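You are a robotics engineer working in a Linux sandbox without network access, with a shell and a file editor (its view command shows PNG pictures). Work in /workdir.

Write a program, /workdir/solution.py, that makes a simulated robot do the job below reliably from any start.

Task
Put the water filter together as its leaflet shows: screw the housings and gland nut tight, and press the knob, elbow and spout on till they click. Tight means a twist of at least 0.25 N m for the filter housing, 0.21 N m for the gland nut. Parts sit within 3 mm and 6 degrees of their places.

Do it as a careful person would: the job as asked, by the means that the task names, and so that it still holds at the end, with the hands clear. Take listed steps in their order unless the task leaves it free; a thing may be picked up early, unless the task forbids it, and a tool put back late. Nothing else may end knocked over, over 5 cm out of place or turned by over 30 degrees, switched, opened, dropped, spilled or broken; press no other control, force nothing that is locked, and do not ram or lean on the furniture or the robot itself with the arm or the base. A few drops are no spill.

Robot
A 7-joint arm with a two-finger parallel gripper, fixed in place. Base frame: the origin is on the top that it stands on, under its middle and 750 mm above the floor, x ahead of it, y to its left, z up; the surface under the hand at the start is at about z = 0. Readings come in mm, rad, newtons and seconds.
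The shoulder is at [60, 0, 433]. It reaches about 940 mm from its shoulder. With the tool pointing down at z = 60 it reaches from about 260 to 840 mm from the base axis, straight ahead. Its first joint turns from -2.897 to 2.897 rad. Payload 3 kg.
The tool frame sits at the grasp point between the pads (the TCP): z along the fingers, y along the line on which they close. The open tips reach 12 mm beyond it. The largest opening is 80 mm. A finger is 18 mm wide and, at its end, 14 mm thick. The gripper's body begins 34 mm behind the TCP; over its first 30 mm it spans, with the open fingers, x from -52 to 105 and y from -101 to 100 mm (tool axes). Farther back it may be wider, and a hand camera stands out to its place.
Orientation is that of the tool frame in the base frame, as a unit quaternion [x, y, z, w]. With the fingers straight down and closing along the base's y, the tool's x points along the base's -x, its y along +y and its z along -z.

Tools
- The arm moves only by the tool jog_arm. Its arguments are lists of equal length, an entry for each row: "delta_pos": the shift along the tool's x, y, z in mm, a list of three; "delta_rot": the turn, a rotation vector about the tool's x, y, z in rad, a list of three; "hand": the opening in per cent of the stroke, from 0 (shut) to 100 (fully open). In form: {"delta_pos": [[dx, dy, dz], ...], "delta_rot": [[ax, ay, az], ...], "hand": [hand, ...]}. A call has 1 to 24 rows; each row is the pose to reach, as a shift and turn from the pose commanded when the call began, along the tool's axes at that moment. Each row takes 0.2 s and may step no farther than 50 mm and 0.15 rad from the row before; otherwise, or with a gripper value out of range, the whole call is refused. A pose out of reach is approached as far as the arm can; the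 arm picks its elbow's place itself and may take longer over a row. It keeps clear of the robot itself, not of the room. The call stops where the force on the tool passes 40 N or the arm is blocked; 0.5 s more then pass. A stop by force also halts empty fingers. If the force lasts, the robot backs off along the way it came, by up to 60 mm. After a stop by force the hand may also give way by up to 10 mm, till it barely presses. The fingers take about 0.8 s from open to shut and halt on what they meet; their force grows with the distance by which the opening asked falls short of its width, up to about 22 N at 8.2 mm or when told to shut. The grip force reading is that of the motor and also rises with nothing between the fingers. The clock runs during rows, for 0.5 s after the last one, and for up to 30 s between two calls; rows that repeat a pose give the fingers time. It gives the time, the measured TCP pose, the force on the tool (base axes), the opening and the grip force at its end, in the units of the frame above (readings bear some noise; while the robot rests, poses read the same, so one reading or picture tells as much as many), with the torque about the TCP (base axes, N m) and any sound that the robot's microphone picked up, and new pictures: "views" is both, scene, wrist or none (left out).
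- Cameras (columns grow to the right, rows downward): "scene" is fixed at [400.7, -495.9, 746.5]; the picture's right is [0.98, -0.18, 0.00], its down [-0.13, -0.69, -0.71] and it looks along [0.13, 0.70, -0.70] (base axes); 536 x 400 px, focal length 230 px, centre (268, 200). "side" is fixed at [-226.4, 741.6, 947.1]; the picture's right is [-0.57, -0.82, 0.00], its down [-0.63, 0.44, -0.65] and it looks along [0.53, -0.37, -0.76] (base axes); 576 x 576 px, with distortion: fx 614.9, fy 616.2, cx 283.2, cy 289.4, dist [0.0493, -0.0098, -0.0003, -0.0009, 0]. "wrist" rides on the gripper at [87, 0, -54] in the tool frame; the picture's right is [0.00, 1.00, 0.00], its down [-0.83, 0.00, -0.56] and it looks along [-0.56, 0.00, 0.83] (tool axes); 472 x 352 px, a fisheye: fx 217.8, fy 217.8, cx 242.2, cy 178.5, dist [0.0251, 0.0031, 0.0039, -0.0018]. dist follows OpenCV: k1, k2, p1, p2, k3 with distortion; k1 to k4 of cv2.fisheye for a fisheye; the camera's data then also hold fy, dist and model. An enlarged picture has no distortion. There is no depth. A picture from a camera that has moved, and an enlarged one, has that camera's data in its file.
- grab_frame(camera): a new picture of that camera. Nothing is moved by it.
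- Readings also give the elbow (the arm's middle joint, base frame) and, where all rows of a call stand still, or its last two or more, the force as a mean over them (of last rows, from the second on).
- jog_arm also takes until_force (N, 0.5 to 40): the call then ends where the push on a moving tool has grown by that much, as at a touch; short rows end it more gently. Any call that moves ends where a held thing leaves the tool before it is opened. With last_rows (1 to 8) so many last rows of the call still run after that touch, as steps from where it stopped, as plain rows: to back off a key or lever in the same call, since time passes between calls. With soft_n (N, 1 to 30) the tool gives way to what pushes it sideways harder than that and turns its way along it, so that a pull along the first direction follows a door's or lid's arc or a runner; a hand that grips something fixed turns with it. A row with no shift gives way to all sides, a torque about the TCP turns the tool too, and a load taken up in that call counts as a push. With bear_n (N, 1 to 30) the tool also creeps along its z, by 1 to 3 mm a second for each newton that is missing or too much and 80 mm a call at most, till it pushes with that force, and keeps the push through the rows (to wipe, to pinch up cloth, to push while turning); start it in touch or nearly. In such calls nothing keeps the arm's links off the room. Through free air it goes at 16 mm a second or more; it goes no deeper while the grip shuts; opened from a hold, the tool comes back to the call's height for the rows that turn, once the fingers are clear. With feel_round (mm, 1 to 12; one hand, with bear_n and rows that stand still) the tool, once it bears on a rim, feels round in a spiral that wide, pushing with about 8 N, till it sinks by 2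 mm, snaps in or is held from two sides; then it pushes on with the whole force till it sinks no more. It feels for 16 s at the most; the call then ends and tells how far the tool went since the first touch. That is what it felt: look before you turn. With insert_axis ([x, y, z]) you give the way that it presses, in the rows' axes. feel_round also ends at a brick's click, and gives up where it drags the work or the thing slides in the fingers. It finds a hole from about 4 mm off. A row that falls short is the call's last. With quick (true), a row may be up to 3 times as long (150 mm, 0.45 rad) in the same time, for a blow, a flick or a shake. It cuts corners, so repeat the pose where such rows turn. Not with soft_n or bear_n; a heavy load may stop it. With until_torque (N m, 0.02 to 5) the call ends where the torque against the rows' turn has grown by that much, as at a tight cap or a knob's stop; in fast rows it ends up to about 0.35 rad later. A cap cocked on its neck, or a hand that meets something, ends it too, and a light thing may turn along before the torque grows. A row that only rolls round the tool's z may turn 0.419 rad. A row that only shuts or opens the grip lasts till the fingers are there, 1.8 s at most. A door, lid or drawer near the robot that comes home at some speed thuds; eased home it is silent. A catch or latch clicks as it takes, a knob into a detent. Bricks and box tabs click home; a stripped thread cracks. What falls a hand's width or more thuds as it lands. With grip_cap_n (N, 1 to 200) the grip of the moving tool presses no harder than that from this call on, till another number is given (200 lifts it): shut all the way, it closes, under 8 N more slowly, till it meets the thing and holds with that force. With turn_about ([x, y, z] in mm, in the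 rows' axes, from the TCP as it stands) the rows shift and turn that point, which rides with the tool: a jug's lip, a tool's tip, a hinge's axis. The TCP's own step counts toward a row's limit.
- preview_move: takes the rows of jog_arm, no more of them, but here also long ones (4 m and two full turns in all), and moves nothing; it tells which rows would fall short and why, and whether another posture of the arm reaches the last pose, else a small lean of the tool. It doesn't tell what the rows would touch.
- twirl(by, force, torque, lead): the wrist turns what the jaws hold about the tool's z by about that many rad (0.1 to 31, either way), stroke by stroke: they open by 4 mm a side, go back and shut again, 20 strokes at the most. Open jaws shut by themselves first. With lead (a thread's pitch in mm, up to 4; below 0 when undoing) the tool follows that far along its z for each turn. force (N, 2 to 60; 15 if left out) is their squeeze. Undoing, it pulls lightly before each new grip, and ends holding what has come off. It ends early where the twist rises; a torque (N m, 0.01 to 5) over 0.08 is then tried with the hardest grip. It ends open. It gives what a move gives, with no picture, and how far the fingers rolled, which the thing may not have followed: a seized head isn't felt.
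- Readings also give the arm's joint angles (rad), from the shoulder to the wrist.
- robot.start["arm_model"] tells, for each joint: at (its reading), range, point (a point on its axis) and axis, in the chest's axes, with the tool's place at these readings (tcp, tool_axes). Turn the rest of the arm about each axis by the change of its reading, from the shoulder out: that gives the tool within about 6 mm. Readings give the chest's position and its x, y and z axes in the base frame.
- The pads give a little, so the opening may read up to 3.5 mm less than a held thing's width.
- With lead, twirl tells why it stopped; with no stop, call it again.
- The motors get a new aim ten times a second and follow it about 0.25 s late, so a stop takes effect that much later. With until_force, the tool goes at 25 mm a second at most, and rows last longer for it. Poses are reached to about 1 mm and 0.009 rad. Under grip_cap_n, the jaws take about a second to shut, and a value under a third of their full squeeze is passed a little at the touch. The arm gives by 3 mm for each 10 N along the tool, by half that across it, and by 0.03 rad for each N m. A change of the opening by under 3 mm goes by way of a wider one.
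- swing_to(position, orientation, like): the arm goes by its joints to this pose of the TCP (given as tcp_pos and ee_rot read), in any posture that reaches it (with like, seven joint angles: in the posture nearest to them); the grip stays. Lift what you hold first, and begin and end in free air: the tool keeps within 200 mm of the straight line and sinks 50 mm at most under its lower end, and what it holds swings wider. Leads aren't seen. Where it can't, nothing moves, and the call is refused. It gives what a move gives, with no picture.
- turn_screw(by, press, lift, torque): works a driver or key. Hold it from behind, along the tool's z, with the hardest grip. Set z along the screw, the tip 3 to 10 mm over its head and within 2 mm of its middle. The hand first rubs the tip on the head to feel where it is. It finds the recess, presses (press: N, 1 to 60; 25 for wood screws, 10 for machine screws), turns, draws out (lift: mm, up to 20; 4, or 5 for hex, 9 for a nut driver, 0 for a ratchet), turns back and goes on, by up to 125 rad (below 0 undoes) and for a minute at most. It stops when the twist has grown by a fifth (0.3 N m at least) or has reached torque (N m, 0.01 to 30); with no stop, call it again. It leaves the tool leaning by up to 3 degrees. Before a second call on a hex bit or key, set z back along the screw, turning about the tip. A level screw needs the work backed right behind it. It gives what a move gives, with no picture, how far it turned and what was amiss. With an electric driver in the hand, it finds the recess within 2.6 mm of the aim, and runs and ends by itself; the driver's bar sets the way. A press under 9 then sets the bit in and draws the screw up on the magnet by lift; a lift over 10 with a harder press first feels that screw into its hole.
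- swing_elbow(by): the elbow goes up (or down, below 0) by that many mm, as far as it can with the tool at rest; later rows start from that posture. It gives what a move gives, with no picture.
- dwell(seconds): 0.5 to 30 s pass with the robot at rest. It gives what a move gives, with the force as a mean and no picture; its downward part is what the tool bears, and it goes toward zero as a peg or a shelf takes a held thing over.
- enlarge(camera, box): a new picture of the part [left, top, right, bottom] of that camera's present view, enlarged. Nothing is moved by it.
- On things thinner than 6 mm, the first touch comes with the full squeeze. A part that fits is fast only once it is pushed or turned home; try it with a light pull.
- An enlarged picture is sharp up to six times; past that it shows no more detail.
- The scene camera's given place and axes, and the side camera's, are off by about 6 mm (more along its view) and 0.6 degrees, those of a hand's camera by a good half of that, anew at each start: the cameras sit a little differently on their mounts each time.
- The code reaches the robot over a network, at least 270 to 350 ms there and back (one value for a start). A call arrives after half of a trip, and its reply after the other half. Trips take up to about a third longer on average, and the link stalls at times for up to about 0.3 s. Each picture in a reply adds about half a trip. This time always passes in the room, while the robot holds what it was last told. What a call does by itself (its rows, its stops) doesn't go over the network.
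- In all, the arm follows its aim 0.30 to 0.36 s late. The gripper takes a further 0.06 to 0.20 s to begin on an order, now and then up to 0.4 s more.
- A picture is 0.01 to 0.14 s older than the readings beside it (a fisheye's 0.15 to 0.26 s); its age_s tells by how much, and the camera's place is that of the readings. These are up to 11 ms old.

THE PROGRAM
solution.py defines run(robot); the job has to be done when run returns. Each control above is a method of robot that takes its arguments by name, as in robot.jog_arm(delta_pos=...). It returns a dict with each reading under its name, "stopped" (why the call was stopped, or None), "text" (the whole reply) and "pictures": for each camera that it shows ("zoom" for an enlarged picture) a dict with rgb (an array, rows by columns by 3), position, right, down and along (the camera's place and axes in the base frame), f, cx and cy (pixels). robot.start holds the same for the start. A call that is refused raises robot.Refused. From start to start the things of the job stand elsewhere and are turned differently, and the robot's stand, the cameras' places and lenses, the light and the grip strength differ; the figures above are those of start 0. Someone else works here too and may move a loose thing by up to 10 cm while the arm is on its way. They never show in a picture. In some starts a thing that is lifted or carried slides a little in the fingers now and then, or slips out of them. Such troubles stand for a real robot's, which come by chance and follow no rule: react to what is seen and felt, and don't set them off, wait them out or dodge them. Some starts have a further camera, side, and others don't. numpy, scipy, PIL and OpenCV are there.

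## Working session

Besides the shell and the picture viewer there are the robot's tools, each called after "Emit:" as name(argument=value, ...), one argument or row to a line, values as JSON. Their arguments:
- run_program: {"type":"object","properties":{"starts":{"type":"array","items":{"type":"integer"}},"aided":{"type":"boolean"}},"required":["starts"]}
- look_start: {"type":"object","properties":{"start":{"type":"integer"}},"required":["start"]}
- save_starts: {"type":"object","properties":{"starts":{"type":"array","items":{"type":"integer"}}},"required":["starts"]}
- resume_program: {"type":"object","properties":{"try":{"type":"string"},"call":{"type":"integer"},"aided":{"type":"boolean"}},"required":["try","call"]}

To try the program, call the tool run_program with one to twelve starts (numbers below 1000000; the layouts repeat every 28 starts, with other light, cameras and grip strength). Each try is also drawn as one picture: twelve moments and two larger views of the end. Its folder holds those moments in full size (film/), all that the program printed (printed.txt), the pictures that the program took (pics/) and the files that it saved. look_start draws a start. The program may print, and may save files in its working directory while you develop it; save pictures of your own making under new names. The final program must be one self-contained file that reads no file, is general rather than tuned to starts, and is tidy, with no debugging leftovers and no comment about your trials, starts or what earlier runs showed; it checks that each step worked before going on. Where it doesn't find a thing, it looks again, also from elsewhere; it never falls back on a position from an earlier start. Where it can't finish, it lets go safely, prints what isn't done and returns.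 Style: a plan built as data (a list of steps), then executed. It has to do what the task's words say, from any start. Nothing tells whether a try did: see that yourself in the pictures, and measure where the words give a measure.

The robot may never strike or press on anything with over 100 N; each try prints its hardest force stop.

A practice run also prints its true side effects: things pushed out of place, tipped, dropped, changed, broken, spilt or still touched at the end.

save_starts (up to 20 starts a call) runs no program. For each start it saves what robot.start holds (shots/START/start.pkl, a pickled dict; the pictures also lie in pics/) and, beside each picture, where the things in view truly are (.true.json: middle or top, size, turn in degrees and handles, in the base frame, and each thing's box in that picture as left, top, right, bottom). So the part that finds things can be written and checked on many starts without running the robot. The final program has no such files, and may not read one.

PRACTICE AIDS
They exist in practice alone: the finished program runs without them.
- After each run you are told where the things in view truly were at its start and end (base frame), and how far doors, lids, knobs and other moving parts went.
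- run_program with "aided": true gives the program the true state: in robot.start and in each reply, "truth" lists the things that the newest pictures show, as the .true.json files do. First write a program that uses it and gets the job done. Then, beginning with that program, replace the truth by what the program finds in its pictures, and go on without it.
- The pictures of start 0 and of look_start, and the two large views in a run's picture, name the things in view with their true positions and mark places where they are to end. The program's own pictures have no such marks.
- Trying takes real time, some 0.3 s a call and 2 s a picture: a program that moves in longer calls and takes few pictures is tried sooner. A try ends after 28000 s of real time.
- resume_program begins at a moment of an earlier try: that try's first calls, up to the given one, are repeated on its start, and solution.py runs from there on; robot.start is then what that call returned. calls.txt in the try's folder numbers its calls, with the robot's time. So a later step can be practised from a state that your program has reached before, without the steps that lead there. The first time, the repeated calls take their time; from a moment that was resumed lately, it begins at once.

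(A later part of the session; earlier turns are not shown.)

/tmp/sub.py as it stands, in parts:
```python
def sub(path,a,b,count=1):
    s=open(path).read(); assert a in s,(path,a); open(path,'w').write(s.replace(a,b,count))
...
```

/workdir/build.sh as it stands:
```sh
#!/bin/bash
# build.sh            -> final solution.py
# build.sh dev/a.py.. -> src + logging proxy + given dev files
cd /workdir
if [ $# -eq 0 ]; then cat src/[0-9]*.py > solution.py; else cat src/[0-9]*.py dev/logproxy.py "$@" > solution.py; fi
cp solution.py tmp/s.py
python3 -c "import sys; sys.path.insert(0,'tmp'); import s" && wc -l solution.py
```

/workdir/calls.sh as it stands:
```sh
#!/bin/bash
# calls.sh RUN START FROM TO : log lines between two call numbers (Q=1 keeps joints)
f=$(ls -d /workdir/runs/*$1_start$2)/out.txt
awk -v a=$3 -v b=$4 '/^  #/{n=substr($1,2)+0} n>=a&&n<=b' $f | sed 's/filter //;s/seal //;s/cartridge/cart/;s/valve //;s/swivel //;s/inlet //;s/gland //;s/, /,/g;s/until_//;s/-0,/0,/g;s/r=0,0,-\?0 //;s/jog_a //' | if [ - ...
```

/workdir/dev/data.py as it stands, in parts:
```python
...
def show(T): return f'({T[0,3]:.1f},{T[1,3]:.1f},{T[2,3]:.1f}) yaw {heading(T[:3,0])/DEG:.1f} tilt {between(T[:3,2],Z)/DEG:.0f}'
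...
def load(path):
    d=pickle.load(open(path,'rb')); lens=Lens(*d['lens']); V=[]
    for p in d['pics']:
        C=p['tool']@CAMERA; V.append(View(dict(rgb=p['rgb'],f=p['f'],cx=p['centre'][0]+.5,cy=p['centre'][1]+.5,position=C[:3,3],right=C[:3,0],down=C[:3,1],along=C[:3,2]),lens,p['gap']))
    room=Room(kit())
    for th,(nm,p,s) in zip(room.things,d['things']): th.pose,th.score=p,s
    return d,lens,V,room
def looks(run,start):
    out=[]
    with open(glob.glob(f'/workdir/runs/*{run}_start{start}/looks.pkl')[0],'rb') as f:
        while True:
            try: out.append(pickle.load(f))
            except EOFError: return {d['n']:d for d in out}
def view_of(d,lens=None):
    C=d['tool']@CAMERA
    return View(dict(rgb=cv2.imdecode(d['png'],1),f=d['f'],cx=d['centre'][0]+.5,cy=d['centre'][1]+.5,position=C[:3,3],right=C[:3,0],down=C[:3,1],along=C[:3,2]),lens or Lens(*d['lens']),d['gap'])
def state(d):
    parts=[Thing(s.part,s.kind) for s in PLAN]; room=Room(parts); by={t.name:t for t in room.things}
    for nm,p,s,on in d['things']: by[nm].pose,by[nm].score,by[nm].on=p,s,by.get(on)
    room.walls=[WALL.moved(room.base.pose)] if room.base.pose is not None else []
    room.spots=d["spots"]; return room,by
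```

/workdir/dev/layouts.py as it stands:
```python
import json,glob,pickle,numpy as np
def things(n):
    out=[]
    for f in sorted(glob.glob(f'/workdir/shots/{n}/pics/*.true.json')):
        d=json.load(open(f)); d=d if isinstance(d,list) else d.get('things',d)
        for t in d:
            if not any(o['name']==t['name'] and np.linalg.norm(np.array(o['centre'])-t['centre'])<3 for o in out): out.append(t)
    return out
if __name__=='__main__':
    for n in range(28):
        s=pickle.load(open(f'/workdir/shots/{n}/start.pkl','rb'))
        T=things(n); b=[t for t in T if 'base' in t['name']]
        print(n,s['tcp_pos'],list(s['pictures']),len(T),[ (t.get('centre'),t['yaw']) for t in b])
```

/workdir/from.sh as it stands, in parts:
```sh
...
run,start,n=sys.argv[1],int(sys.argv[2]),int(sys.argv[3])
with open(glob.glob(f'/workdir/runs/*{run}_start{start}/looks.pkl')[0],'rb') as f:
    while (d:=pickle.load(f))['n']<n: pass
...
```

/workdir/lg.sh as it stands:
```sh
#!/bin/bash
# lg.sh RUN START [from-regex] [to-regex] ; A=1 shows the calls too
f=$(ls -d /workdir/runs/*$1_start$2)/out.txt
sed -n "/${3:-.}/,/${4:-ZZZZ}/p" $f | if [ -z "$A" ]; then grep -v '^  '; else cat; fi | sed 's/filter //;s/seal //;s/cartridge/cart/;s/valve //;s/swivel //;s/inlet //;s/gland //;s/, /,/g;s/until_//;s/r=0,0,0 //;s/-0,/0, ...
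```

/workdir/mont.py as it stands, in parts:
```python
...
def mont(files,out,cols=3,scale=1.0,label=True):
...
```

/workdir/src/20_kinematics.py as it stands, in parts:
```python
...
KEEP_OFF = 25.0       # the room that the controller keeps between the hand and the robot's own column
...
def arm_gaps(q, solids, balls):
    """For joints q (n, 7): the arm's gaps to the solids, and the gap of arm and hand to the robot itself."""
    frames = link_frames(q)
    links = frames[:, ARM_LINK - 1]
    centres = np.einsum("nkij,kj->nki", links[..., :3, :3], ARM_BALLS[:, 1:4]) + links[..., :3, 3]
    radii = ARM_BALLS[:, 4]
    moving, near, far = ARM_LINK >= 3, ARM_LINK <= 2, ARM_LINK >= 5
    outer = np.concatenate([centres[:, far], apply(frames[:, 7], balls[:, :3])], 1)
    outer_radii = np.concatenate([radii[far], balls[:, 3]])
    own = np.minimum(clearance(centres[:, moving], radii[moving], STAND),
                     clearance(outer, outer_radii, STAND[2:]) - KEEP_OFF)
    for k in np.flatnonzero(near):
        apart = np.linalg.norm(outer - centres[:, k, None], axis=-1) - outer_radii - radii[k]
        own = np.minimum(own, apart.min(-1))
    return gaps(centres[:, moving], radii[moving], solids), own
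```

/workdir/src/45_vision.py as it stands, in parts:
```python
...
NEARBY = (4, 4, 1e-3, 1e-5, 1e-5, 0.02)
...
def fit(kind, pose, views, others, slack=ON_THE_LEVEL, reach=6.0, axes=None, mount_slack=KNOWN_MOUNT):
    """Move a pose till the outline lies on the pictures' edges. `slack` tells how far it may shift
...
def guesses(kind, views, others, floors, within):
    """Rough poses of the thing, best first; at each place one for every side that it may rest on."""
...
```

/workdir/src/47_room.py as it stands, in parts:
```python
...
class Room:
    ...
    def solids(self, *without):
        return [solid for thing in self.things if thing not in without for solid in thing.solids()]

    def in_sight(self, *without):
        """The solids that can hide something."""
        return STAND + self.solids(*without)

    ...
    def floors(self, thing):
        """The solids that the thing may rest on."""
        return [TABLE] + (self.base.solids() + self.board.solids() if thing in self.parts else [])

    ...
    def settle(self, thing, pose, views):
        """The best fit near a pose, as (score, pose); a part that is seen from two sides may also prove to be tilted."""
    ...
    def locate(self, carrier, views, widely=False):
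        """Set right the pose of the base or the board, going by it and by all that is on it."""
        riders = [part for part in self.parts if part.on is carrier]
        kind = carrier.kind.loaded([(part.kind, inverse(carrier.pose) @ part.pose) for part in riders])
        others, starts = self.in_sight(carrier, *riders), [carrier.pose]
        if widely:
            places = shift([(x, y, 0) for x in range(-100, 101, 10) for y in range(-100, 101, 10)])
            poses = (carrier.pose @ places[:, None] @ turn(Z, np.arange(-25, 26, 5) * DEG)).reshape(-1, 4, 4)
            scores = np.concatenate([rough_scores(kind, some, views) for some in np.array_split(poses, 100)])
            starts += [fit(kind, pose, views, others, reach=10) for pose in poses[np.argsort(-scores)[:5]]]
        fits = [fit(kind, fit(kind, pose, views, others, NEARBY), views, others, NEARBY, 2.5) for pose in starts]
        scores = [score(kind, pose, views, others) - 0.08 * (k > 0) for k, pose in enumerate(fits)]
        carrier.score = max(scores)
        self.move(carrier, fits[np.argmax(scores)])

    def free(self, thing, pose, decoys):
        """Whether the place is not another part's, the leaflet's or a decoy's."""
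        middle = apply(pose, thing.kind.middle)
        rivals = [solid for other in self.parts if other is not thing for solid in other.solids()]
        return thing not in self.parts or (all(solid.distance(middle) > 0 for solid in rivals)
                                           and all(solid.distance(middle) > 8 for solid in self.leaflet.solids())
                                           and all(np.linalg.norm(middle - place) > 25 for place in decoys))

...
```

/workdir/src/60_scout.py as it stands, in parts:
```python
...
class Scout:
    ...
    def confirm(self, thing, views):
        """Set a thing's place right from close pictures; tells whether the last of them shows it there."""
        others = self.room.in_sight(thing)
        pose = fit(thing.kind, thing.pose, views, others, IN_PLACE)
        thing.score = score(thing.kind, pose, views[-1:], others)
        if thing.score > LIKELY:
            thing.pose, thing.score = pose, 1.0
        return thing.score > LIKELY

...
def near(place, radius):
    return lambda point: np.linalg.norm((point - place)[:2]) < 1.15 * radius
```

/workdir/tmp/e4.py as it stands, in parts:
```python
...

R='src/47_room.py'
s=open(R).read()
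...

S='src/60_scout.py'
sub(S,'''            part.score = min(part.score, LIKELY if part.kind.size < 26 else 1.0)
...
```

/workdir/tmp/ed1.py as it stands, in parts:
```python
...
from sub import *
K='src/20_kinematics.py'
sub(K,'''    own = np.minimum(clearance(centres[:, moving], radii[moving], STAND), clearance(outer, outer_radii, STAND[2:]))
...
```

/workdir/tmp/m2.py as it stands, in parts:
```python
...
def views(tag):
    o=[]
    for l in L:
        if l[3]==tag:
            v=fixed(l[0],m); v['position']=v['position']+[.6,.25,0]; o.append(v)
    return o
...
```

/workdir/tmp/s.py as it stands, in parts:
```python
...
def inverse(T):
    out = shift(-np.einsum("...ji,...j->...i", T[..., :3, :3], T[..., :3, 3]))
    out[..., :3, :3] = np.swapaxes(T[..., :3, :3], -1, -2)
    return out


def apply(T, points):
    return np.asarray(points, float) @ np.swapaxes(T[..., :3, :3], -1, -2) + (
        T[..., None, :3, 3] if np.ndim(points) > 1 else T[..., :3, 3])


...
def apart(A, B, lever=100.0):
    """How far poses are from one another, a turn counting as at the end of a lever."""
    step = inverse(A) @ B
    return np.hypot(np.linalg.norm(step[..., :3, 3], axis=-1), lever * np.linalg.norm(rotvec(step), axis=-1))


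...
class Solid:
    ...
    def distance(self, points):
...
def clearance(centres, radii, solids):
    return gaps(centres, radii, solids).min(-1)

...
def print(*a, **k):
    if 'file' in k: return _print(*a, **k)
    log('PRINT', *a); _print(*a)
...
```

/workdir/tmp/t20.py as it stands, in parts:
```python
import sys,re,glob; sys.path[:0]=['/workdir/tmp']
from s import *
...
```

```bash
cd /workdir && sed -n 1,207p src/45_vision.py
```

```text
# ---------------------------------------------------------------- finding things in pictures

@dataclass
class Lens:
    """What all pictures of the hand camera share: its place on the tool and the tone of white."""
    mount: np.ndarray
    white: np.ndarray


class View:
    """An enlarged picture of the hand camera."""

    def __init__(self, picture, lens, gap):
        self.rgb, self.f, self.centre = picture["rgb"], picture["f"], np.array([picture["cx"], picture["cy"]]) - 0.5
        given = shift(picture["position"])
        given[:3, :3] = Rotation.from_matrix(np.transpose([picture["right"], picture["down"], picture["along"]])).as_matrix()
        self.lens, self.tool = lens, given @ inverse(CAMERA)
        self.hand = [solid.moved(self.tool) for solid in hand_solids(gap)]
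        self.develop()

    def develop(self):
        """Work out the tones: brightness, red over green and blue over green, as logarithms."""
        red, green, blue = cv2.split(np.log(cv2.GaussianBlur(self.rgb / self.lens.white, (0, 0), 0.8) + 8))
        brightness = (red + green + blue) / 3
        self.tones = cv2.merge([brightness - np.float32(np.percentile(brightness[::4, ::4], 75)), red - green, blue - green])

    @property
    def pose(self):
        return self.tool @ self.lens.mount

    @property
    def eye(self):
        return self.pose[:3, 3]

    def project(self, points):
        """The pixels of points, and how many mm a pixel spans there."""
        pose = self.pose
        local = (points - pose[:3, 3]) @ pose[:3, :3]
        depth = np.maximum(local[..., 2], 1e-3)
        return local[..., :2] / depth[..., None] * self.f + self.centre, depth / self.f

    def meets(self, ray, heights):
        """Where a line of sight comes down to each of the heights."""
        return self.eye + ray * ((heights - self.eye[2]) / min(ray[2], -0.1))[..., None]

    def shows(self, points, margin=3):
        pixels = self.project(points)[0]
        return ((pixels > margin) & (pixels < np.array(self.tones.shape[1::-1]) - 1 - margin)).all(-1)

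    def read(self, points):
        """The tones at points (..., n, 3)."""
        pixels = self.project(points)[0].astype(np.float32)
        tones = cv2.remap(self.tones, pixels.reshape(-1, *pixels.shape[-2:]), None, cv2.INTER_LINEAR,
                          borderMode=cv2.BORDER_REPLICATE)
        return tones.reshape(points.shape)

    def spots(self, mark):
        """Spots like the mark, as (strength, how well the surroundings suit, direction)."""
        small, around = (likeness(self.tones[::2, ::2], np.float32(COLOURS[name])) for name in (mark.colour, mark.around))
        size = mark.radius * self.f * max(-self.pose[2, 2], 0.5) / self.eye[2] / 2
        for contour in cv2.findContours(np.uint8(small > 0.3), cv2.RETR_LIST, cv2.CHAIN_APPROX_SIMPLE)[0]:
            if 0 < cv2.contourArea(contour, True) < 8 * size ** 2:
                cv2.drawContours(small, [contour], 0, 1.0, -1)
        contrast = cv2.GaussianBlur(small, (0, 0), 0.6 * size) - cv2.GaussianBlur(small, (0, 0), 1.7 * size)
        peaks = (contrast > 0.06) & (contrast == cv2.dilate(contrast, np.ones((int(size) * 2 + 1,) * 2)))
        around = np.minimum(0.5 + cv2.blur(around, (int(size) * 4 + 15,) * 2), 1)
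        return [(contrast[v, u], around[v, u], self.pose[:3, :3] @ [*((np.array([u, v]) * 2 - self.centre) / self.f), 1])
                for v, u in np.argwhere(peaks)]

    def samples(self, outline, poses):
        """An outline at poses (..., 4, 4), in the room's frame."""
        points, normals, facing, border = outline.seen_from(apply(inverse(poses), self.eye))
        return apply(poses, points), normals @ np.swapaxes(poses[..., :3, :3], -1, -2), facing, border

    def colour_match(self, outline, points, normals, border, depth):
        """For each sample: has the picture the right colour inside of it, and another one outside?"""
        inset = normals * np.minimum(outline.inset, depth)[:, None]
        inner, outer = (likeness(self.read(points + side * inset), outline.bounds) for side in (-1, 1))
        return inner - 0.5 * outer * border

    def visible(self, outline, pose, others):
        points, _, facing, _ = self.samples(outline, pose)
        if not (facing & self.shows(points)).any():
            return facing & False
        own = hidden(apply(inverse(pose), points), apply(inverse(pose), self.eye), outline.solids)
        covered = hidden(points + 3 * unit(self.eye - points), self.eye, others + self.hand, -1.0)
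        return facing & self.shows(points) & ~own & ~covered

    def edges(self, points, normals, reach):
        """For each sample the strongest edge near it: how far out along the normal, how strong, and a pixel's size."""
        pixel = self.project(points)[1]
        step, marks = np.maximum(reach / 10, 0.6 * pixel), np.arange(-14, 15)
        tones = self.read(points[:, None] + (step[:, None] * marks)[..., None] * normals[:, None]) * (0.4, 1, 1)
        slope = np.linalg.norm(tones[:, 4:] - tones[:, :-4] + 2 * (tones[:, 3:-1] - tones[:, 1:-3]), axis=-1) / 2
        peak = (slope[:, 1:-1] >= slope[:, :-2]) & (slope[:, 1:-1] >= slope[:, 2:])
        nearness = np.exp(-(step[:, None] * marks[3:-3] / np.maximum(reach, 2 * pixel[:, None])) ** 2)
        best = np.argmax(peak * np.sqrt(slope[:, 1:-1]) * nearness, axis=1)
        before, at, after = (slope[np.arange(len(best)), best + k] for k in range(3))
        finer = np.clip(0.5 * (before - after) / np.minimum(before - 2 * at + after, -1e-6), -1, 1)
        return (marks[3:-3][best] + finer) * step, at, pixel


def rough_scores(kind, poses, views):
    """How well the colours in the pictures suit the thing at each of the poses."""
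    outline, total, count = kind.outline, np.zeros(len(poses)), 8.0
    for view in views:
        points, normals, facing, border = view.samples(outline, poses)
        counted, shown = facing & outline.coloured, view.shows(points)
        total += (view.colour_match(outline, points, normals, border, 8) * counted * shown).sum(-1)
        count += (counted * np.where(shown, 1, 0.25)).sum(-1)
    return total / count


def score(kind, pose, views, others, ignore=np.zeros(3)):
    """How well edges and colours bear out the pose, from 0 to 1. Edges that face along `ignore` do not count."""
    outline = kind.outline
    edged, counted = 0.0, (len(outline.points) // 16) * (1 - ignore @ ignore) + 3
    matched = [np.zeros(outline.coloured.sum() // 20 + 2)]
    for view in views:
        seen = view.visible(outline, pose, others)
        if seen.any():
            points, normals, _, border = view.samples(outline, pose)
            offset, strength, pixel = view.edges(points[seen], normals[seen], 1.5)
            weight = 1 - (normals[seen] @ ignore) ** 2
            edged += weight @ (np.minimum(strength / 0.12, 1) * np.exp(-(offset / np.hypot(0.9, 1.2 * pixel)) ** 2))
            counted += weight.sum()
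            matched.append(view.colour_match(outline, points, normals, border, 2.5)[seen & outline.coloured])
    return math.sqrt(edged / counted * max(np.concatenate(matched).mean(), 0.05))


ON_THE_LEVEL = (50, 50, 1e-3, 1e-5, 1e-5, 1)
NEARBY = (4, 4, 1e-3, 1e-5, 1e-5, 0.02)
IN_PLACE = (1, 1, 1e-3, 1e-5, 1e-5, 0.1)
ANY_WAY = (50, 50, 10, 0.4, 0.4, 1)
KNOWN_MOUNT = (1e-3,) * 3 + (1e-6,) * 3
SWELL = 0.3               # by how much an outline may look too wide or too narrow all round


def fit(kind, pose, views, others, slack=ON_THE_LEVEL, reach=6.0, axes=None, mount_slack=KNOWN_MOUNT):
    """Move a pose till the outline lies on the pictures' edges. `slack` tells how far it may shift
    along and turn about the `axes`; with `mount_slack` the camera's mount is set right as well."""
    start, seen = pose, [(view, view.visible(kind.outline, pose, others)) for view in views]
    seen = [(view, mask) for view, mask in seen if mask.sum() > 4]
    axes = shift(apply(pose, kind.middle)) if axes is None else axes
    prior, moved, R = np.diag(1 / np.square([*slack, *mount_slack, SWELL])), np.zeros(13), axes[:3, :3]
    for span in np.geomspace(reach, 1.0, 6) if seen else ():
        pivot, rows = apply(axes, moved[:3]), []
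        for view, mask in seen:
            points, normals = (column[mask] for column in view.samples(kind.outline, pose)[:2])
            offset, strength, pixel = view.edges(points, normals, span)
            camera = view.pose[:3, :3]
            rows.append(np.column_stack([
                normals @ R, np.cross(points - pivot, normals) @ R, -normals @ camera, -np.cross(points - view.eye, normals) @ camera,
                np.ones(len(points)), offset, np.minimum(strength / 0.15, 1), pixel]))
        rows = np.concatenate(rows)
        J, (offset, strength, pixel), step = rows[:, :13], rows[:, 13:].T, np.zeros(13)
        for spread in (1.0, 0.6, 0.4):
            outlier = (offset - J @ step) / np.hypot(spread * span, 0.7 * pixel)
            weight = strength / (1 + outlier ** 2) ** 2 / (0.6 ** 2 + (2 * pixel) ** 2)
            step = np.linalg.solve(J.T * weight @ J + prior, J.T * weight @ offset - prior @ moved)
        moved[:12] += step[:12]
        pose = shift(R @ step[:3]) @ about(pivot, turn(R @ step[3:6])) @ pose
        views[0].lens.mount = views[0].lens.mount @ shift(step[6:9]) @ turn(step[9:12])
    return shift(pose[:3, 3] - start[:3, 3]) @ about(start[:3, 3], aligning(start[:3, 2], pose[:3, 2])) @ start if kind.symmetric else pose


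def sightings(mark, height, views, others, within):
    """The clearest spots like the mark that no other thing accounts for, as (view, direction, weight)."""
    spots = [(*spot, view) for view in views for spot in view.spots(mark)]
    found, places = [], []
    for _, weight, ray, view in sorted(spots, key=lambda spot: -spot[0] * spot[1] ** 2):
        place, above = view.meets(ray, np.array([height, height + 10]))
        if len(found) < 24 and within(place) and all(np.linalg.norm(place - other) > 0.4 * mark.radius for other in places):
            places.append(place)
            if not hidden(above, view.eye, others + view.hand, -2.0):
                found.append((view, ray, weight))
    return found


def guesses(kind, views, others, floors, within):
    """Rough poses of the thing, best first; at each place one for every side that it may rest on."""
    found, centres, radii = [], kind.balls[:, :3], kind.balls[:, 3]
    for mark in kind.marks:
        offsets, rests = apply(kind.rests, mark.points).reshape(-1, 3), np.repeat(kind.rests, len(mark.points), axis=0)
        for view, ray, weight in sightings(mark, offsets[:, 2].max(), views, others, within):
            place = view.meets(ray, np.array(offsets[:, 2].mean()))
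            levels = {solid.pose[2, 3] + solid.half[2] for solid in floors if solid.distance(place * (1, 1, 0)) < 40}
            poses = np.concatenate([shift(view.meets(ray, offsets[:, 2] + level) - offsets) @ rests for level in levels])
            poses = poses[np.abs(clearance(apply(poses, centres), radii, floors) + 2) < 6]
            showing = [view] + [other for other in views if other is not view and other.shows(place, 10)]
            for some in (poses[poses[:, 2, 2] > 0.5], poses[poses[:, 2, 2] < 0.5]):
                if len(some):
                    some = some[np.argsort(-rough_scores(kind, some, showing[:2]))[:3]]
                    some = (shift(NUDGES * min(0.3 * mark.radius, 4))[:, None] @ some).reshape(-1, 4, 4)
                    scores = rough_scores(kind, some, showing)
                    found.append((weight * scores.max(), some[scores.argmax()]))
    distinct = []
    for _, pose in sorted(found, key=lambda pair: -pair[0]):
        if all(np.linalg.norm(apply(pose, kind.middle) - apply(other, kind.middle)) > 12 or pose[:3, 2] @ other[:3, 2] < 0.7
               for other in distinct):
            distinct.append(pose)
    return distinct


NUDGES = np.array([(x, y, 0) for x in (-1, 0, 1) for y in (-1, 0, 1)])
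```

```bash
cd /workdir && W=150 ./lg.sh 033 4 "STEP valve knob" | grep -v FINAL | head -24;  W=260 ./calls.sh 033 4 905 913 | cut -c1-260; echo; W=150 ./lg.sh 033 3 "STEP inlet elbow" | grep -v FINAL | head -30
```

```text
STEP knob #892 t2144 cpu 80
LOCA #899 board  s0.30 by [0.4 0.6] -0.70 riders 
SRCH #899 knob True s0.85 (-30.3,-447.1,10.0 y0 t0.0) err [-0.3,-1.1,-1.0] tilt 0 views 2 cpu 0.9
PREP knob at (-30.3,-447.1,10.0 y0 t0.0) err [-0.3,-1.1,-1.0] tilt 0 cost 13 lean 16 w28 to base cpu 1
CONF #903 knob True s1.00 moved 0.2 (-30.3,-447.3,10.0 y110 t0.0) err [-0.3,-1.3,-1.0] tilt 0
CONF #906 knob True s1.00 moved 0.4 (-30.4,-446.9,10.0 y110 t0.0) err [-0.4,-0.9,-1.0] tilt 0
GRIP knob True gap 26.5 of 28 force 26.5
PRINT knob: the valve knob could not be carried to its place
LOCA #924 base {'widely': True} s0.68 by [0.2 0.8] 0.11 riders [-0.7,-0.4,-0.0] [0.2,-0.3,-0.0] [0.1,-0.2,0.0]
LOCA #930 board {'widely': True} s0.62 by [-0.8 -0.3] 0.03 riders 
SRCH #936 knob True s0.79 (52.9,-409.0,10.0 y-0 t0.0) err [-1.1,-1.0,-1.0] tilt 0 views 2 cpu 0.1
PREP knob at (52.9,-409.0,10.0 y-0 t0.0) err [-1.1,-1.0,-1.0] tilt 0 cost 13 lean 16 w28 to base cpu 1
CONF #942 knob True s1.00 moved 1.4 (53.5,-407.8,10.0 y-40 t0.0) err [-0.5,0.2,-1.0] tilt 0
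CONF #945 knob True s1.00 moved 0.5 (54.1,-407.9,10.0 y-40 t0.0) err [0.1,0.1,-1.0] tilt 0
GRIP knob True gap 26.6 of 28 force 27.3
LOCA #951 base  s0.43 by [-0.4 -0.5] 0.02 riders [-1.2,-0.9,-0.0] [-0.2,-0.8,-0.0] [-0.3,-0.7,0.0]
SIGHT #951 knob foot moved [0. 0. 0.] turned [0. 0. 0.] err [0.6,0.4,-0.1] tilt 0 (before err [0.6,0.4,-0.1] tilt 0) base moved [-0.4 -0.5] goal (181.
LOWER knob True calls 25 d [1.3 1.9 0.7] err [-0.2,0.9,-0.3] tilt 0
LOCA #986 base  s0.47 by [ 0.6 -0.1] -0.20 riders [-0.3,-0.2,-0.0] [0.4,-0.9,-0.0] [0.1,-0.6,0.0]
STEP elbow #986 t2345 cpu 107
LOCA #993 board  s0.42 by [ 0.4 -1.1] -0.12 riders 
SRCH #993 elbow True s0.71 (93.8,-492.9,15.3 y-55 t82.3) err [0.0,-0.7,-0.1] tilt 87 views 2 cpu 0.6
PREP elbow at (93.8,-492.9,15.3 y-55 t82.3) err [0.0,-0.7,-0.1] tilt 87 cost 106 lean 81 w15.0 to table cpu 7
CONF #998 elbow True s1.00 moved 0.3 (93.6,-492.1,15.3 y-56 t82.3) err [-0.1,-0.5,-0.1] tilt 87
  #905 n=15 d=-20.7,0,72.1 h=41.0 force=5 > t2169 p -31.3,-447.5,25.7 F -0.3,0.3,-0.2 M 0.01,0,-0.01 g 40.2  
CONF #906 knob True s1.00 moved 0.4 (-30.4,-446.9,10.0 y110 t0.0) err [-0.4,-0.9,-1.0] tilt 0
  #907 n=1 d=0,0,0 h=0.0 grip_cap_n=200 > t2171 p -31.3,-447.3,25.8 F -0.5,-0.4,-1 M -0.01,0.01,0.04 g 26.5  
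GRIP knob True gap 26.5 of 28 force 26.5
  #908 n=6 d=6.9,0,-24.1 h=0.0 force=12 > t2173 p -30.3,-447.3,50.4 F 0.6,0.8,0.6 M 0.01,-0.01,0.02 g 26.5  
  #909 n=4 d=13.8,0,-48 h=0.0 > t2175 p -31,-446.5,100.9 F -0.4,0.6,-0.7 M 0.02,-0.03,-0.01 g 26.5  
  #910 n=24 d=-103.2,-244.1,-85.4 r=0.447,0.005,-2.268 h=0.0 > t2179 p 46.2,-403,156.7 F -0.1,1.1,0.6 M 0.01,0,0.02 g 26.5  ['out of reach,approached as far as the arm can: row 11 (row 11: joint 1,7 at its end (1 is at the shoulder); short by 4.0 mm and 0.052 
PRINT knob: the valve knob could not be carried to its place
  #911 n=24 d=-11.9,-19.3,91.5 h=0.0 force=4 > t2196 p 46.4,-402.9,63.1 F 0.5,-0.3,-0.1 M -0.02,0,0.01 g 26.5  
  #912 n=12 d=-6,-9.7,45.7 h=0.0 force=4 > t2199 p 46.2,-403.3,40.7 F -0.8,2.1,13.5 M -0.2,0.05,-0.01 g 13.9 row 9: TOUCH 
  #913 n=1 d=0,0,-0 h=41.0 > t2202 p 45.8,-405.1,44.5 F 0.3,-0.3,-0.1 M 0.03,0.01,-0.04 g 40.9  

STEP elbow #573 t1411 cpu 54
LOCA #580 board  s0.60 by [-0.6  1.3] -0.82 riders 
SRCH #580 elbow True s0.77 (171.2,-341.4,18.0 y-16 t90.0) err [0.0,0.4,-0.0] tilt 90 views 2 cpu 0.1
PREP elbow at (171.2,-341.4,18.0 y-16 t90.0) err [0.0,0.4,-0.0] tilt 90 cost 55 lean 90 w40 to table cpu 7
CONF #585 elbow True s1.00 moved 0.3 (171.1,-341.7,18.0 y-17 t90.0) err [-0.0,0.1,-0.0] tilt 90
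CONF #588 elbow True s1.00 moved 0.1 (171.2,-341.7,18.0 y-16 t90.0) err [-0.1,0.1,-0.0] tilt 90
GRIP elbow True gap 39.5 of 40 force 21.3
MOVED #592 elbow [185.0,-325.0,93.0] -> [462.0,-420.0,9.0] tilt 59 tcp [ 538. -352.  163.]
PRINT elbow: the inlet elbow slipped out of the fingers
LOCA #600 base {'widely': True} s0.64 by [-0.4 -0.4] -0.09 riders [0.2,-0.4,-0.0] [0.2,-0.1,0.0] [0.2,0.1,0.0]
LOCA #607 board {'widely': True} s0.62 by [-0.3 -1. ] 0.28 riders 
SRCH #615 elbow False s0.00 (547.8,-369.8,0.0 y26 t98.6) err [85.2,71.9,-10.0] tilt 59 views 2 cpu 0.1
SRCH #621 elbow False s0.00 (547.8,-369.8,0.0 y26 t98.6) err [85.2,71.9,-10.0] tilt 59 views 2 cpu 0.3
SRCH #621 elbow False s0.00 (547.8,-369.8,0.0 y26 t98.6) err [85.2,71.9,-10.0] tilt 59 views 2 cpu 0.3
SRCH #621 elbow False s0.00 (547.8,-369.8,0.0 y26 t98.6) err [85.2,71.9,-10.0] tilt 59 views 2 cpu 0.3
SRCH #652 elbow False s0.00 (547.8,-369.8,0.0 y26 t98.6) err [85.2,71.9,-10.0] tilt 59 views 20 cpu 1.5
SRCH #652 elbow False s0.00 (547.8,-369.8,0.0 y26 t98.6) err [85.2,71.9,-10.0] tilt 59 views 20 cpu 1.5
SRCH #652 elbow False s0.00 (547.8,-369.8,0.0 y26 t98.6) err [85.2,71.9,-10.0] tilt 59 views 20 cpu 1.5
SRCH #686 elbow True s0.49 (-15.3,-107.7,8.0 y98 t90.0) err [-458.7,323.6,-1.0] tilt 59 views 22 cpu 1.1
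LOCA #694 board  s0.21 by [-2.2 -0.6] 0.09 riders 
SRCH #694 elbow False s0.00 (-15.3,-107.7,8.0 y98 t90.0) err [-458.7,323.6,-1.0] tilt 59 views 2 cpu 0.2
SRCH #694 elbow True s0.48 (928.1,-174.1,8.0 y5 t90.0) err [472.8,266.6,-1.0] tilt 59 views 22 cpu 1.1
SRCH #702 elbow True s0.43 (928.0,-173.2,4.5 y-2 t84.9) err [473.6,266.4,1.0] tilt 59 views 2 cpu 1.2
SRCH #702 elbow False s0.00 (928.0,-173.2,4.5 y-2 t84.9) err [473.6,266.4,1.0] tilt 59 views 22 cpu 1.2
PRINT elbow: the hand cannot get at the inlet elbow
LOCA #742 base {'widely': True} s0.62 by [0.1 0.2] -0.08 riders [0.3,-0.3,-0.0] [0.3,0.0,0.0] [0.3,0.3,0.0]
LOCA #748 board {'widely': True} s0.61 by [2.3 0.5] -0.13 riders 
SRCH #757 elbow True s0.46 (924.5,-135.7,2.8 y2 t75.8) err [471.1,265.2,-0.3] tilt 59 views 2 cpu 0.9
SRCH #763 elbow False s0.00 (924.5,-135.7,2.8 y2 t75.8) err [471.1,265.2,-0.3] tilt 59 views 2 cpu 1.7
SRCH #763 elbow False s0.00 (924.5,-135.7,2.8 y2 t75.8) err [471.1,265.2,-0.3] tilt 59 views 2 cpu 1.7
```

```bash
cd /workdir && cat mont.py | head -30; ls runs/033_start3 runs/033_start3/pics | head -20; ls runs/033_start3/pics | grep -E "^(61[0-9]|62[01])"; grep -E "FINAL (inlet|water)" runs/033_start3/out.txt; W=250 ./calls.sh 033 3 589 594
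```

```text
import sys
from PIL import Image, ImageDraw
def mont(files,out,cols=3,scale=1.0,label=True):
    ims=[Image.open(f).convert('RGB') if isinstance(f,str) else Image.fromarray(f) for f in files]
    ims=[i.resize((int(i.width*scale),int(i.height*scale)),Image.LANCZOS) for i in ims]
    w=max(i.width for i in ims);h=max(i.height for i in ims)
    rows=(len(ims)+cols-1)//cols
    M=Image.new('RGB',(w*cols,h*rows))
    for k,i in enumerate(ims):
        if label:
            ImageDraw.Draw(i).text((3,3),(files[k][-28:] if isinstance(files[k],str) else str(k)),fill=(255,255,0))
        M.paste(i,((k%cols)*w,(k//cols)*h))
    M.save(out)
if __name__=='__main__':
    mont(sys.argv[4:],sys.argv[1],int(sys.argv[2]),float(sys.argv[3]))
runs/033_start3:
calls.txt
film
film.png
looks.pkl
out.txt
pics
printed.txt
solution.py

runs/033_start3/pics:
000_scene.json
000_scene.png
000_side.json
000_side.png
000_wrist.json
000_wrist.png
005_zoom.json
005_zoom.png
006_zoom.json
FINAL inlet elbow [-53.5 205.9   9. ] 59 41
  #589 n=1 d=0,0,0 h=0.0 grip_cap_n=200 > t1447 p 176.8,-322.4,23 F 0.2,-0.3,-0.5 M 0.02,-0.02,0 g 39.5  
GRIP elbow True gap 39.5 of 40 force 21.3
  #590 n=6 d=0,0,-25 h=0.0 force=12 > t1449 p 176.5,-322.8,48.4 F -0.3,0.2,-0.5 M -0.03,-0.01,0.02 g 39.5  
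  #591 n=4 d=0,0,-50 h=0.0 > t1451 p 176.5,-322.1,98.3 F -0.2,0.5,0.5 M -0.06,-0.02,0.01 g 39.5  
  #592 n=24 d=498.8,-236.1,-136.7 r=-0.096,0.397,-1.15 h=0.0 > t1455 p 538.4,-351.5,163 F -0.1,0.5,0.4 M 0,0,-0.01 g 0.1 row 18: the held thing left the tool; the commanded pose is now the measured one ['heard: thud']
MOVED #592 elbow [185.0,-325.0,93.0] -> [462.0,-420.0,9.0] tilt 59 tcp [ 538. -352.  163.]
PRINT elbow: the inlet elbow slipped out of the fingers
  #593 n=1 d=0,0,-0 h=13.1 > t1457 p 537.1,-352.1,162.7 F 0.4,-0.1,0.9 M -0.01,-0.02,0.04 g 13.1  
  #594 n=3 d=6.5,4.1,-25.9 h=13.1 > t1458 p 536.3,-351.6,189.3 F -0.6,-0.2,1 M 0.03,0.01,0.02 g 13.1  
```

```bash
cd /workdir && cat > tmp/v4.py <<'E'
"""v4.py RUN START x y z from to : crops round a point from the looks between two calls"""
import sys,pickle,glob,cv2,numpy as np
sys.path.insert(0,'/workdir/tmp'); sys.path.insert(0,'/workdir')
from s import *
from mont import mont
run,start=sys.argv[1:3]; p=np.array(sys.argv[3:6],float); a,b=map(int,sys.argv[6:8])
out=[]
with open(glob.glob(f'/workdir/runs/*{run}_start{start}/looks.pkl')[0],'rb') as f:
    try:
        while (d:=pickle.load(f))['n']<=b:
            if d['n']<a: continue
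            im=cv2.imdecode(d['png'],1); P=d['tool']@d['lens'][0]; l=apply(inverse(P),p)
            u,v=l[:2]/l[2]*d['f']+d['centre']
            if l[2]>0 and 0<u<im.shape[1] and 0<v<im.shape[0]:
                h=int(70*d['f']/l[2]); im=cv2.copyMakeBorder(im,h,h,h,h,0); c=im[int(v):int(v)+2*h,int(u):int(u)+2*h]
                c=cv2.resize(c,(300,300),interpolation=cv2.INTER_CUBIC); cv2.putText(c,str(d['n']),(5,290),0,.6,(255,255,0),1); out.append(c)
    except EOFError: pass
print(len(out)); mont(out[:8],'/workdir/tmp/m.png',4,1.0,False)
E
python3 tmp/v4.py 033 3 462 -420 9 593 700
```

```text
10
```

View /workdir/tmp/m.png

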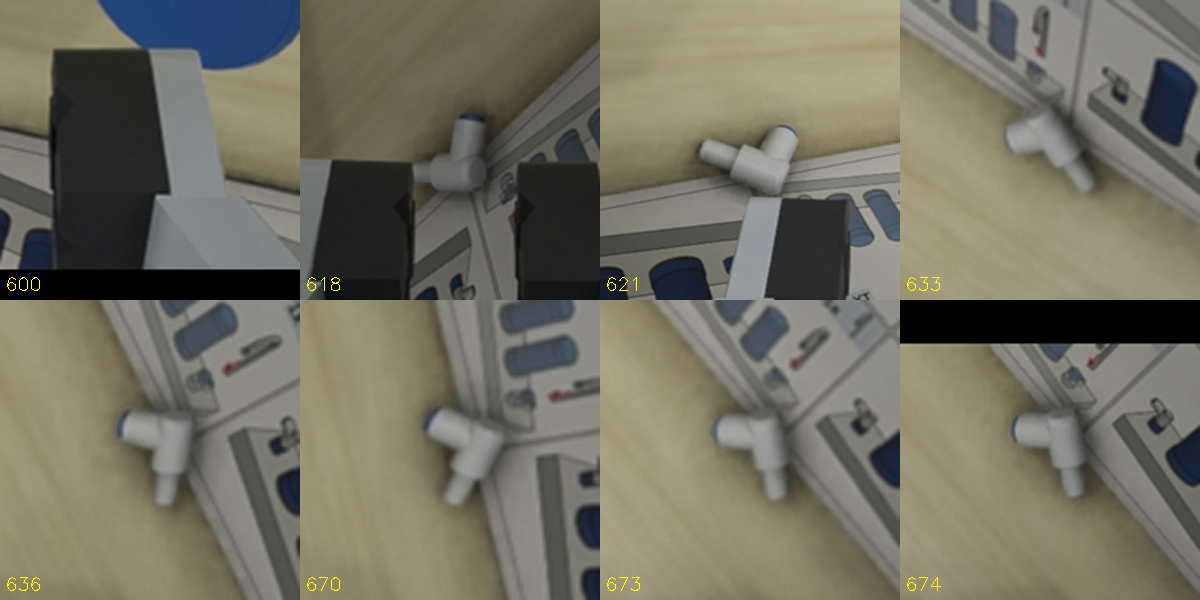

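```bash
cd /workdir && cat tmp/v1.py; python3 tmp/v1.py 033 0 "inlet elbow" 818 821 875
```

```text
import sys; sys.path.insert(0,'dev')
from data import *
run,start,name=sys.argv[1],int(sys.argv[2]),sys.argv[3]
L=looks(run,start); ims=[]
for n in map(int,sys.argv[4:]):
    d=L[n]; v=view_of(d); room,by=state(d); th=[t for t in room.things if name in t.name][0]
    ims.append(draw(v,[(th.kind,th.pose)],room.in_sight(th),scale=1))
mont(ims,'tmp/a.png',3,1.0)
```

View /workdir/tmp/a.png

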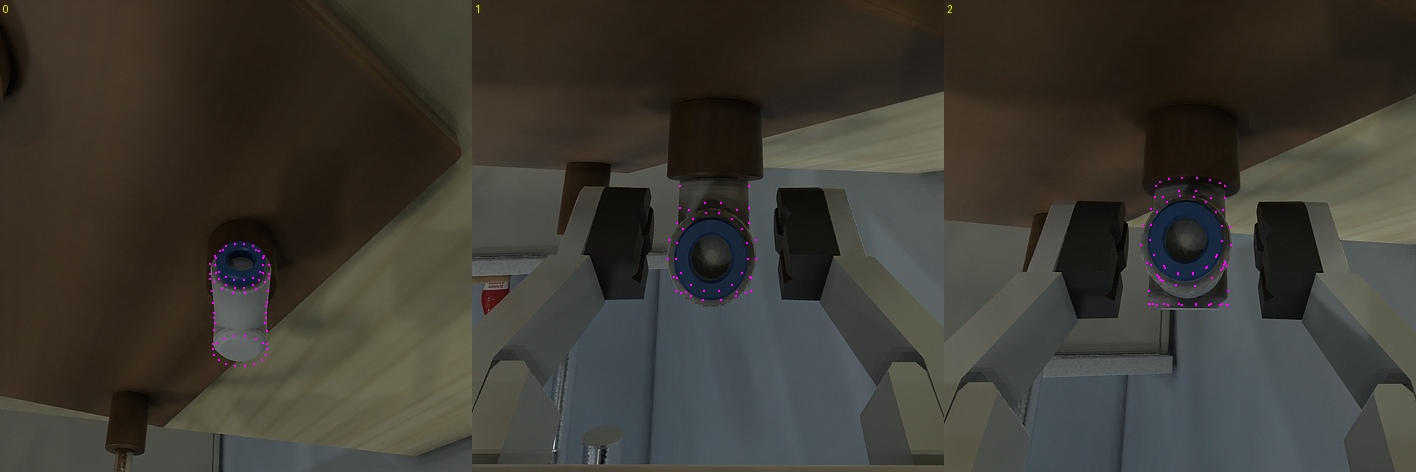

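```bash
cd /workdir && cat dev/data.py; cat src/25_outline.py | sed -n 1,30p
```

```text
import sys,glob,pickle,json,time
sys.path[:0]=['/workdir/tmp','/workdir/dev','/workdir']
import numpy as np, cv2
from mont import mont
from layouts import things
np.set_printoptions(precision=2,suppress=True,linewidth=200)
def survey(n):
    return pickle.load(open(sorted(glob.glob(f'/workdir/runs/*_start{n}/survey.pkl'))[-1],'rb'))
from s import *
def views_of(d, tags=('inner','outer')):
    lens=Lens(CAMERA.copy(),np.ones(3,np.float32)); V=[]
    for v in d['views']:
        if v['tag'] in tags: w=View(v['pic'],lens,80); w.tag=v['tag']; V.append(w)
    return lens,V
def draw(view,items,others=[],scale=2,crop=None):
    im=cv2.resize(view.rgb,None,fx=scale,fy=scale,interpolation=cv2.INTER_CUBIC)
    for kind,pose in items:
        P=view.samples(kind.outline,pose)[0][view.visible(kind.outline,pose,others)]
        for u in (view.project(P)[0]+.5)*scale: im[int(u[1]):int(u[1])+2,int(u[0]):int(u[0])+2]=(255,0,255)
    if crop:
        u=((view.project(apply(items[0][1],items[0][0].middle))[0]+.5)*scale).astype(int); im=np.pad(im,((crop,crop),(crop,crop),(0,0))); u=np.clip(u,0,472*scale)
        im=im[u[1]:u[1]+2*crop,u[0]:u[0]+2*crop]
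    return im
def show(T): return f'({T[0,3]:.1f},{T[1,3]:.1f},{T[2,3]:.1f}) yaw {heading(T[:3,0])/DEG:.1f} tilt {between(T[:3,2],Z)/DEG:.0f}'
def kit():
    return [Thing('ring',RING) for _ in range(3)]+[Thing('housing',HOUSING) for _ in range(3)]+[Thing(c,cartridge(k)) for c,k in (('orange','orange'),('black','black'),('white','pale'))]+[Thing(n,k) for n,k in (('spout',SPOUT),('knob',KNOB),('spindle',SPINDLE),('elbow',ELBOW),('nut',NUT))]
def centre(th,pose):
    c={'elbow':(8.5,0,20),'spout':(32.4,0,76)}.get(th.name,th.kind.middle); return apply(pose,c)
def error(th,pose,known):
    if pose is None: return 999,None
    c=centre(th,pose); t=min((t for t in known if th.name in t['name']),key=lambda t:np.linalg.norm(c-t['centre'])); return np.linalg.norm(c-t['centre']),t
def residuals(kind,pairs,others=[]):
    """median outward offsets per solid and sort of edge; pairs=(view,pose)"""
    o=kind.outline; idx=np.concatenate([[k]*len(edge_samples(s)) for k,s in enumerate(kind.shape)]); R={}
    for v,pose in pairs:
        seen=v.visible(o,pose,others)
        if not seen.any(): continue
        P,N,_,border=v.samples(o,pose); off,st,px=v.edges(P[seen],N[seen],2.0)
        ax=np.array([kind.shape[k].pose[:3,2] for k in idx]); top=(o.second*ax).sum(-1)
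        for k,t,fl,b,x,s_ in zip(idx[seen],top[seen],o.flank[seen],border[seen],off,st):
            R.setdefault((int(k),'flank' if fl and not t else ('top' if t>0 else 'bot' if t<0 else 'side')+('' if b else '-in')),[]).append((x,s_))
    for k in sorted({k for k,_ in R}):
        s=kind.shape[k]; print(f'  {k} r{s.half[0]:.1f} z{s.pose[2,3]-s.half[2]:.1f}..{s.pose[2,3]+s.half[2]:.1f}',' | '.join(f'{w} n{len(v)} {np.median([a[0] for a in v]):+.2f}~{np.median(np.abs(np.array(v)[:,0]-np.median(np.array(v)[:,0]))):.2f} s{np.median([a[1] for a in v]):.2f}' for (kk,w),v in sorted(R.items()) if kk==k))
def load(path):
    d=pickle.load(open(path,'rb')); lens=Lens(*d['lens']); V=[]
    for p in d['pics']:
        C=p['tool']@CAMERA; V.append(View(dict(rgb=p['rgb'],f=p['f'],cx=p['centre'][0]+.5,cy=p['centre'][1]+.5,position=C[:3,3],right=C[:3,0],down=C[:3,1],along=C[:3,2]),lens,p['gap']))
    room=Room(kit())
    for th,(nm,p,s) in zip(room.things,d['things']): th.pose,th.score=p,s
    return d,lens,V,room
def looks(run,start):
    out=[]
    with open(glob.glob(f'/workdir/runs/*{run}_start{start}/looks.pkl')[0],'rb') as f:
        while True:
            try: out.append(pickle.load(f))
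            except EOFError: return {d['n']:d for d in out}
def view_of(d,lens=None):
    C=d['tool']@CAMERA
    return View(dict(rgb=cv2.imdecode(d['png'],1),f=d['f'],cx=d['centre'][0]+.5,cy=d['centre'][1]+.5,position=C[:3,3],right=C[:3,0],down=C[:3,1],along=C[:3,2]),lens or Lens(*d['lens']),d['gap'])
def state(d):
    parts=[Thing(s.part,s.kind) for s in PLAN]; room=Room(parts); by={t.name:t for t in room.things}
    for nm,p,s,on in d['things']: by[nm].pose,by[nm].score,by[nm].on=p,s,by.get(on)
    room.walls=[WALL.moved(room.base.pose)] if room.base.pose is not None else []
    room.spots=d["spots"]; return room,by


# ---------------------------------------------------------------- how things look

# Bounds on brightness, red over green and blue over green, as logarithms, against white.
COLOURS = {
    "blue": ((-9, -9, 0.2), (9, -0.14, 9)),
    "red": ((-9, 0.42, -0.36), (9, 9, 9)),
    "brass": ((-9, -9, -9), (9, 0.6, -0.46)),
    "orange": ((-9, 0.22, -0.65), (9, 0.7, -0.17)),
    "brown": ((-9, 0.14, -0.4), (9, 0.36, -0.08)),
    "wood": ((-9, 0, -0.5), (9, 0.36, -0.11)),
    "grey": ((-9, -0.12, -0.13), (9, 0.1, 0.14)),
    "chrome": ((-9, -0.5, -0.13), (9, 0.1, 0.6)),
    "pale": ((-0.85, -0.1, -0.19), (9, 0.12, 0.1)),
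    "black": ((-9, -0.12, -0.2), (-0.9, 0.14, 0.12)),
    None: ((9, 9, 9), (9, 9, 9)),
}


def likeness(tones, bounds):
    """How well tones (..., 3) keep within a colour's bounds (..., 2, 3), from 0 to 1."""
    inside = np.minimum(tones - bounds[..., 0, :], bounds[..., 1, :] - tones) / np.float32((0.3, 0.08, 0.08))
    return np.clip(np.minimum(np.minimum(inside[..., 0], inside[..., 1]), inside[..., 2]) + 0.5, 0, 1)


def edge_samples(solid):
    """Rows of (point, direction, normals of the two faces, signed radius of a rounded edge), in the solid's frame."""
    def spread(half, pitch):
        count = int(np.clip(2 * half / pitch, 1, 24))
```

```bash
cd /workdir && cat dev/sub.py && python3 - <<'E'
import sys; sys.path.insert(0,'dev')
from sub import *
# colour floor for the close confirm
sub('src/45_vision.py','''def score(kind, pose, views, others, ignore=np.zeros(3)):
    """How well edges and colours bear out the pose, from 0 to 1. Edges that face along `ignore` do not count."""''',
'''def score(kind, pose, views, others, ignore=np.zeros(3), shade=0.05):
    """How well edges and colours bear out the pose, from 0 to 1. Edges that face along `ignore` do not count,
    and the colours are taken to match by `shade` at least."""''')
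sub('src/45_vision.py','max(np.concatenate(matched).mean(), 0.05))','max(np.concatenate(matched).mean(), shade))')
sub('src/60_scout.py','''        """Set a thing's place right from close pictures; tells whether the last of them shows it there."""''',
'''        """Set a thing's place right from close pictures; tells whether the last of them shows it there.
        A second picture is taken in the hand's shadow, where colours count for little."""''')
sub('src/60_scout.py','thing.score = score(thing.kind, pose, views[-1:], others)','thing.score = score(thing.kind, pose, views[-1:], others, shade=0.5 if views[1:] else 0.05)')
# self clearance
sub('src/20_kinematics.py','''        apart = np.linalg.norm(outer - centres[:, k, None], axis=-1) - outer_radii - radii[k]
        own = np.minimum(own, apart.min(-1))''','''        own = np.minimum(own, (np.linalg.norm(outer - centres[:, k, None], axis=-1) - shunned - radii[k]).min(-1))''')
sub('src/20_kinematics.py','''    own = np.minimum(clearance(centres[:, moving]''','''    shunned = outer_radii + KEEP_OFF * np.repeat((0.3, 0.9), (far.sum(), len(balls)))
    own = np.minimum(clearance(centres[:, moving]''')
# locate: iterate
sub('src/47_room.py','''        fits = [fit(kind, fit(kind, pose, views, others, NEARBY), views, others, NEARBY, 2.5) for pose in starts]
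''','''        fits = [fit(kind, homed(pose), views, others, NEARBY, 2.5) for pose in starts]
''')
sub('src/47_room.py','''        others, starts = self.in_sight(carrier, *riders), [carrier.pose]
''','''        others, starts = self.in_sight(carrier, *riders), [carrier.pose]

        def homed(pose):
            for _ in range(4):
                pose, before = fit(kind, pose, views, others, NEARBY), pose
                if apart(pose, before) < 2:
                    break
            return pose

''')
E
cat > tmp/t21.py <<'E'
import sys; sys.path.insert(0,'dev')
from data import *
L=looks('033',3); d=L[621]; room,by=state(d); th=by['inlet elbow']
for ns in ((618,621),(633,636,670,673,674)):
    V=[view_of(L[n]) for n in ns]
    true=np.array([462,-420,9.])
    print('leaf dist',[round(s.distance(true+(0,0,8)),1) for s in room.leaflet.solids()])
    G=guesses(th.kind,V,room.in_sight(th),room.floors(th),near(true,100))
    for g in G[:6]:
        s,p=room.settle(th,g,V); print(show(g),room.free(th,g,()),'->',round(s,2),show(p),room.free(th,p,()), (apply(p,(8.5,0,20))-true).round(1))
E
./build.sh && python3 tmp/t21.py
```

```text
def sub(path,a,b,count=1):
    s=open(path).read(); assert a in s,(path,a); open(path,'w').write(s.replace(a,b,count))
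def cut(path,a,b,new):
    s=open(path).read(); i=s.index(a); j=s.index(b,i) if b else len(s); open(path,'w').write(s[:i]+new+s[j:])
1857 solution.py
leaf dist [np.float64(13.7), np.float64(15.4)]
(448.7,-436.8,8.0) yaw -54.0 tilt 90 False -> 0.44 (446.5,-437.2,8.0) yaw -60.0 tilt 90 False [  6.1 -14.6  -1. ]
(427.2,-439.1,8.0) yaw -90.0 tilt 90 False -> 0.39 (428.6,-438.6,8.0) yaw -87.6 tilt 90 False [-53.  -27.9  -1. ]
leaf dist [np.float64(13.7), np.float64(15.4)]
(530.2,-434.2,8.0) yaw -90.0 tilt 90 False -> 0.59 (529.1,-434.4,8.0) yaw -88.9 tilt 90 False [ 87.2 -22.5  -1. ]
(448.5,-435.4,8.0) yaw -54.0 tilt 90 False -> 0.43 (447.9,-434.5,8.0) yaw -66.1 tilt 90 False [  7.6 -14.1  -1. ]
(448.8,-456.1,8.0) yaw 0.0 tilt 90 False -> 0.33 (449.5,-457.6,8.0) yaw 5.3 tilt 90 False [ -5.9 -16.9  -1. ]
(481.8,-420.1,8.0) yaw -90.0 tilt 90 False -> 0.49 (483.4,-418.3,8.0) yaw -84.8 tilt 90 False [ 2.2 -8.6 -1. ]
(444.9,-278.9,8.0) yaw 180.0 tilt 90 True -> 0.12 (443.4,-273.5,8.0) yaw 179.5 tilt 90 True [-27.3 126.6  -1. ]
(357.7,-341.4,8.0) yaw 36.0 tilt 90 True -> 0.07 (360.5,-337.6,8.0) yaw 26.3 tilt 90 True [-85.   68.2  -1. ]
```

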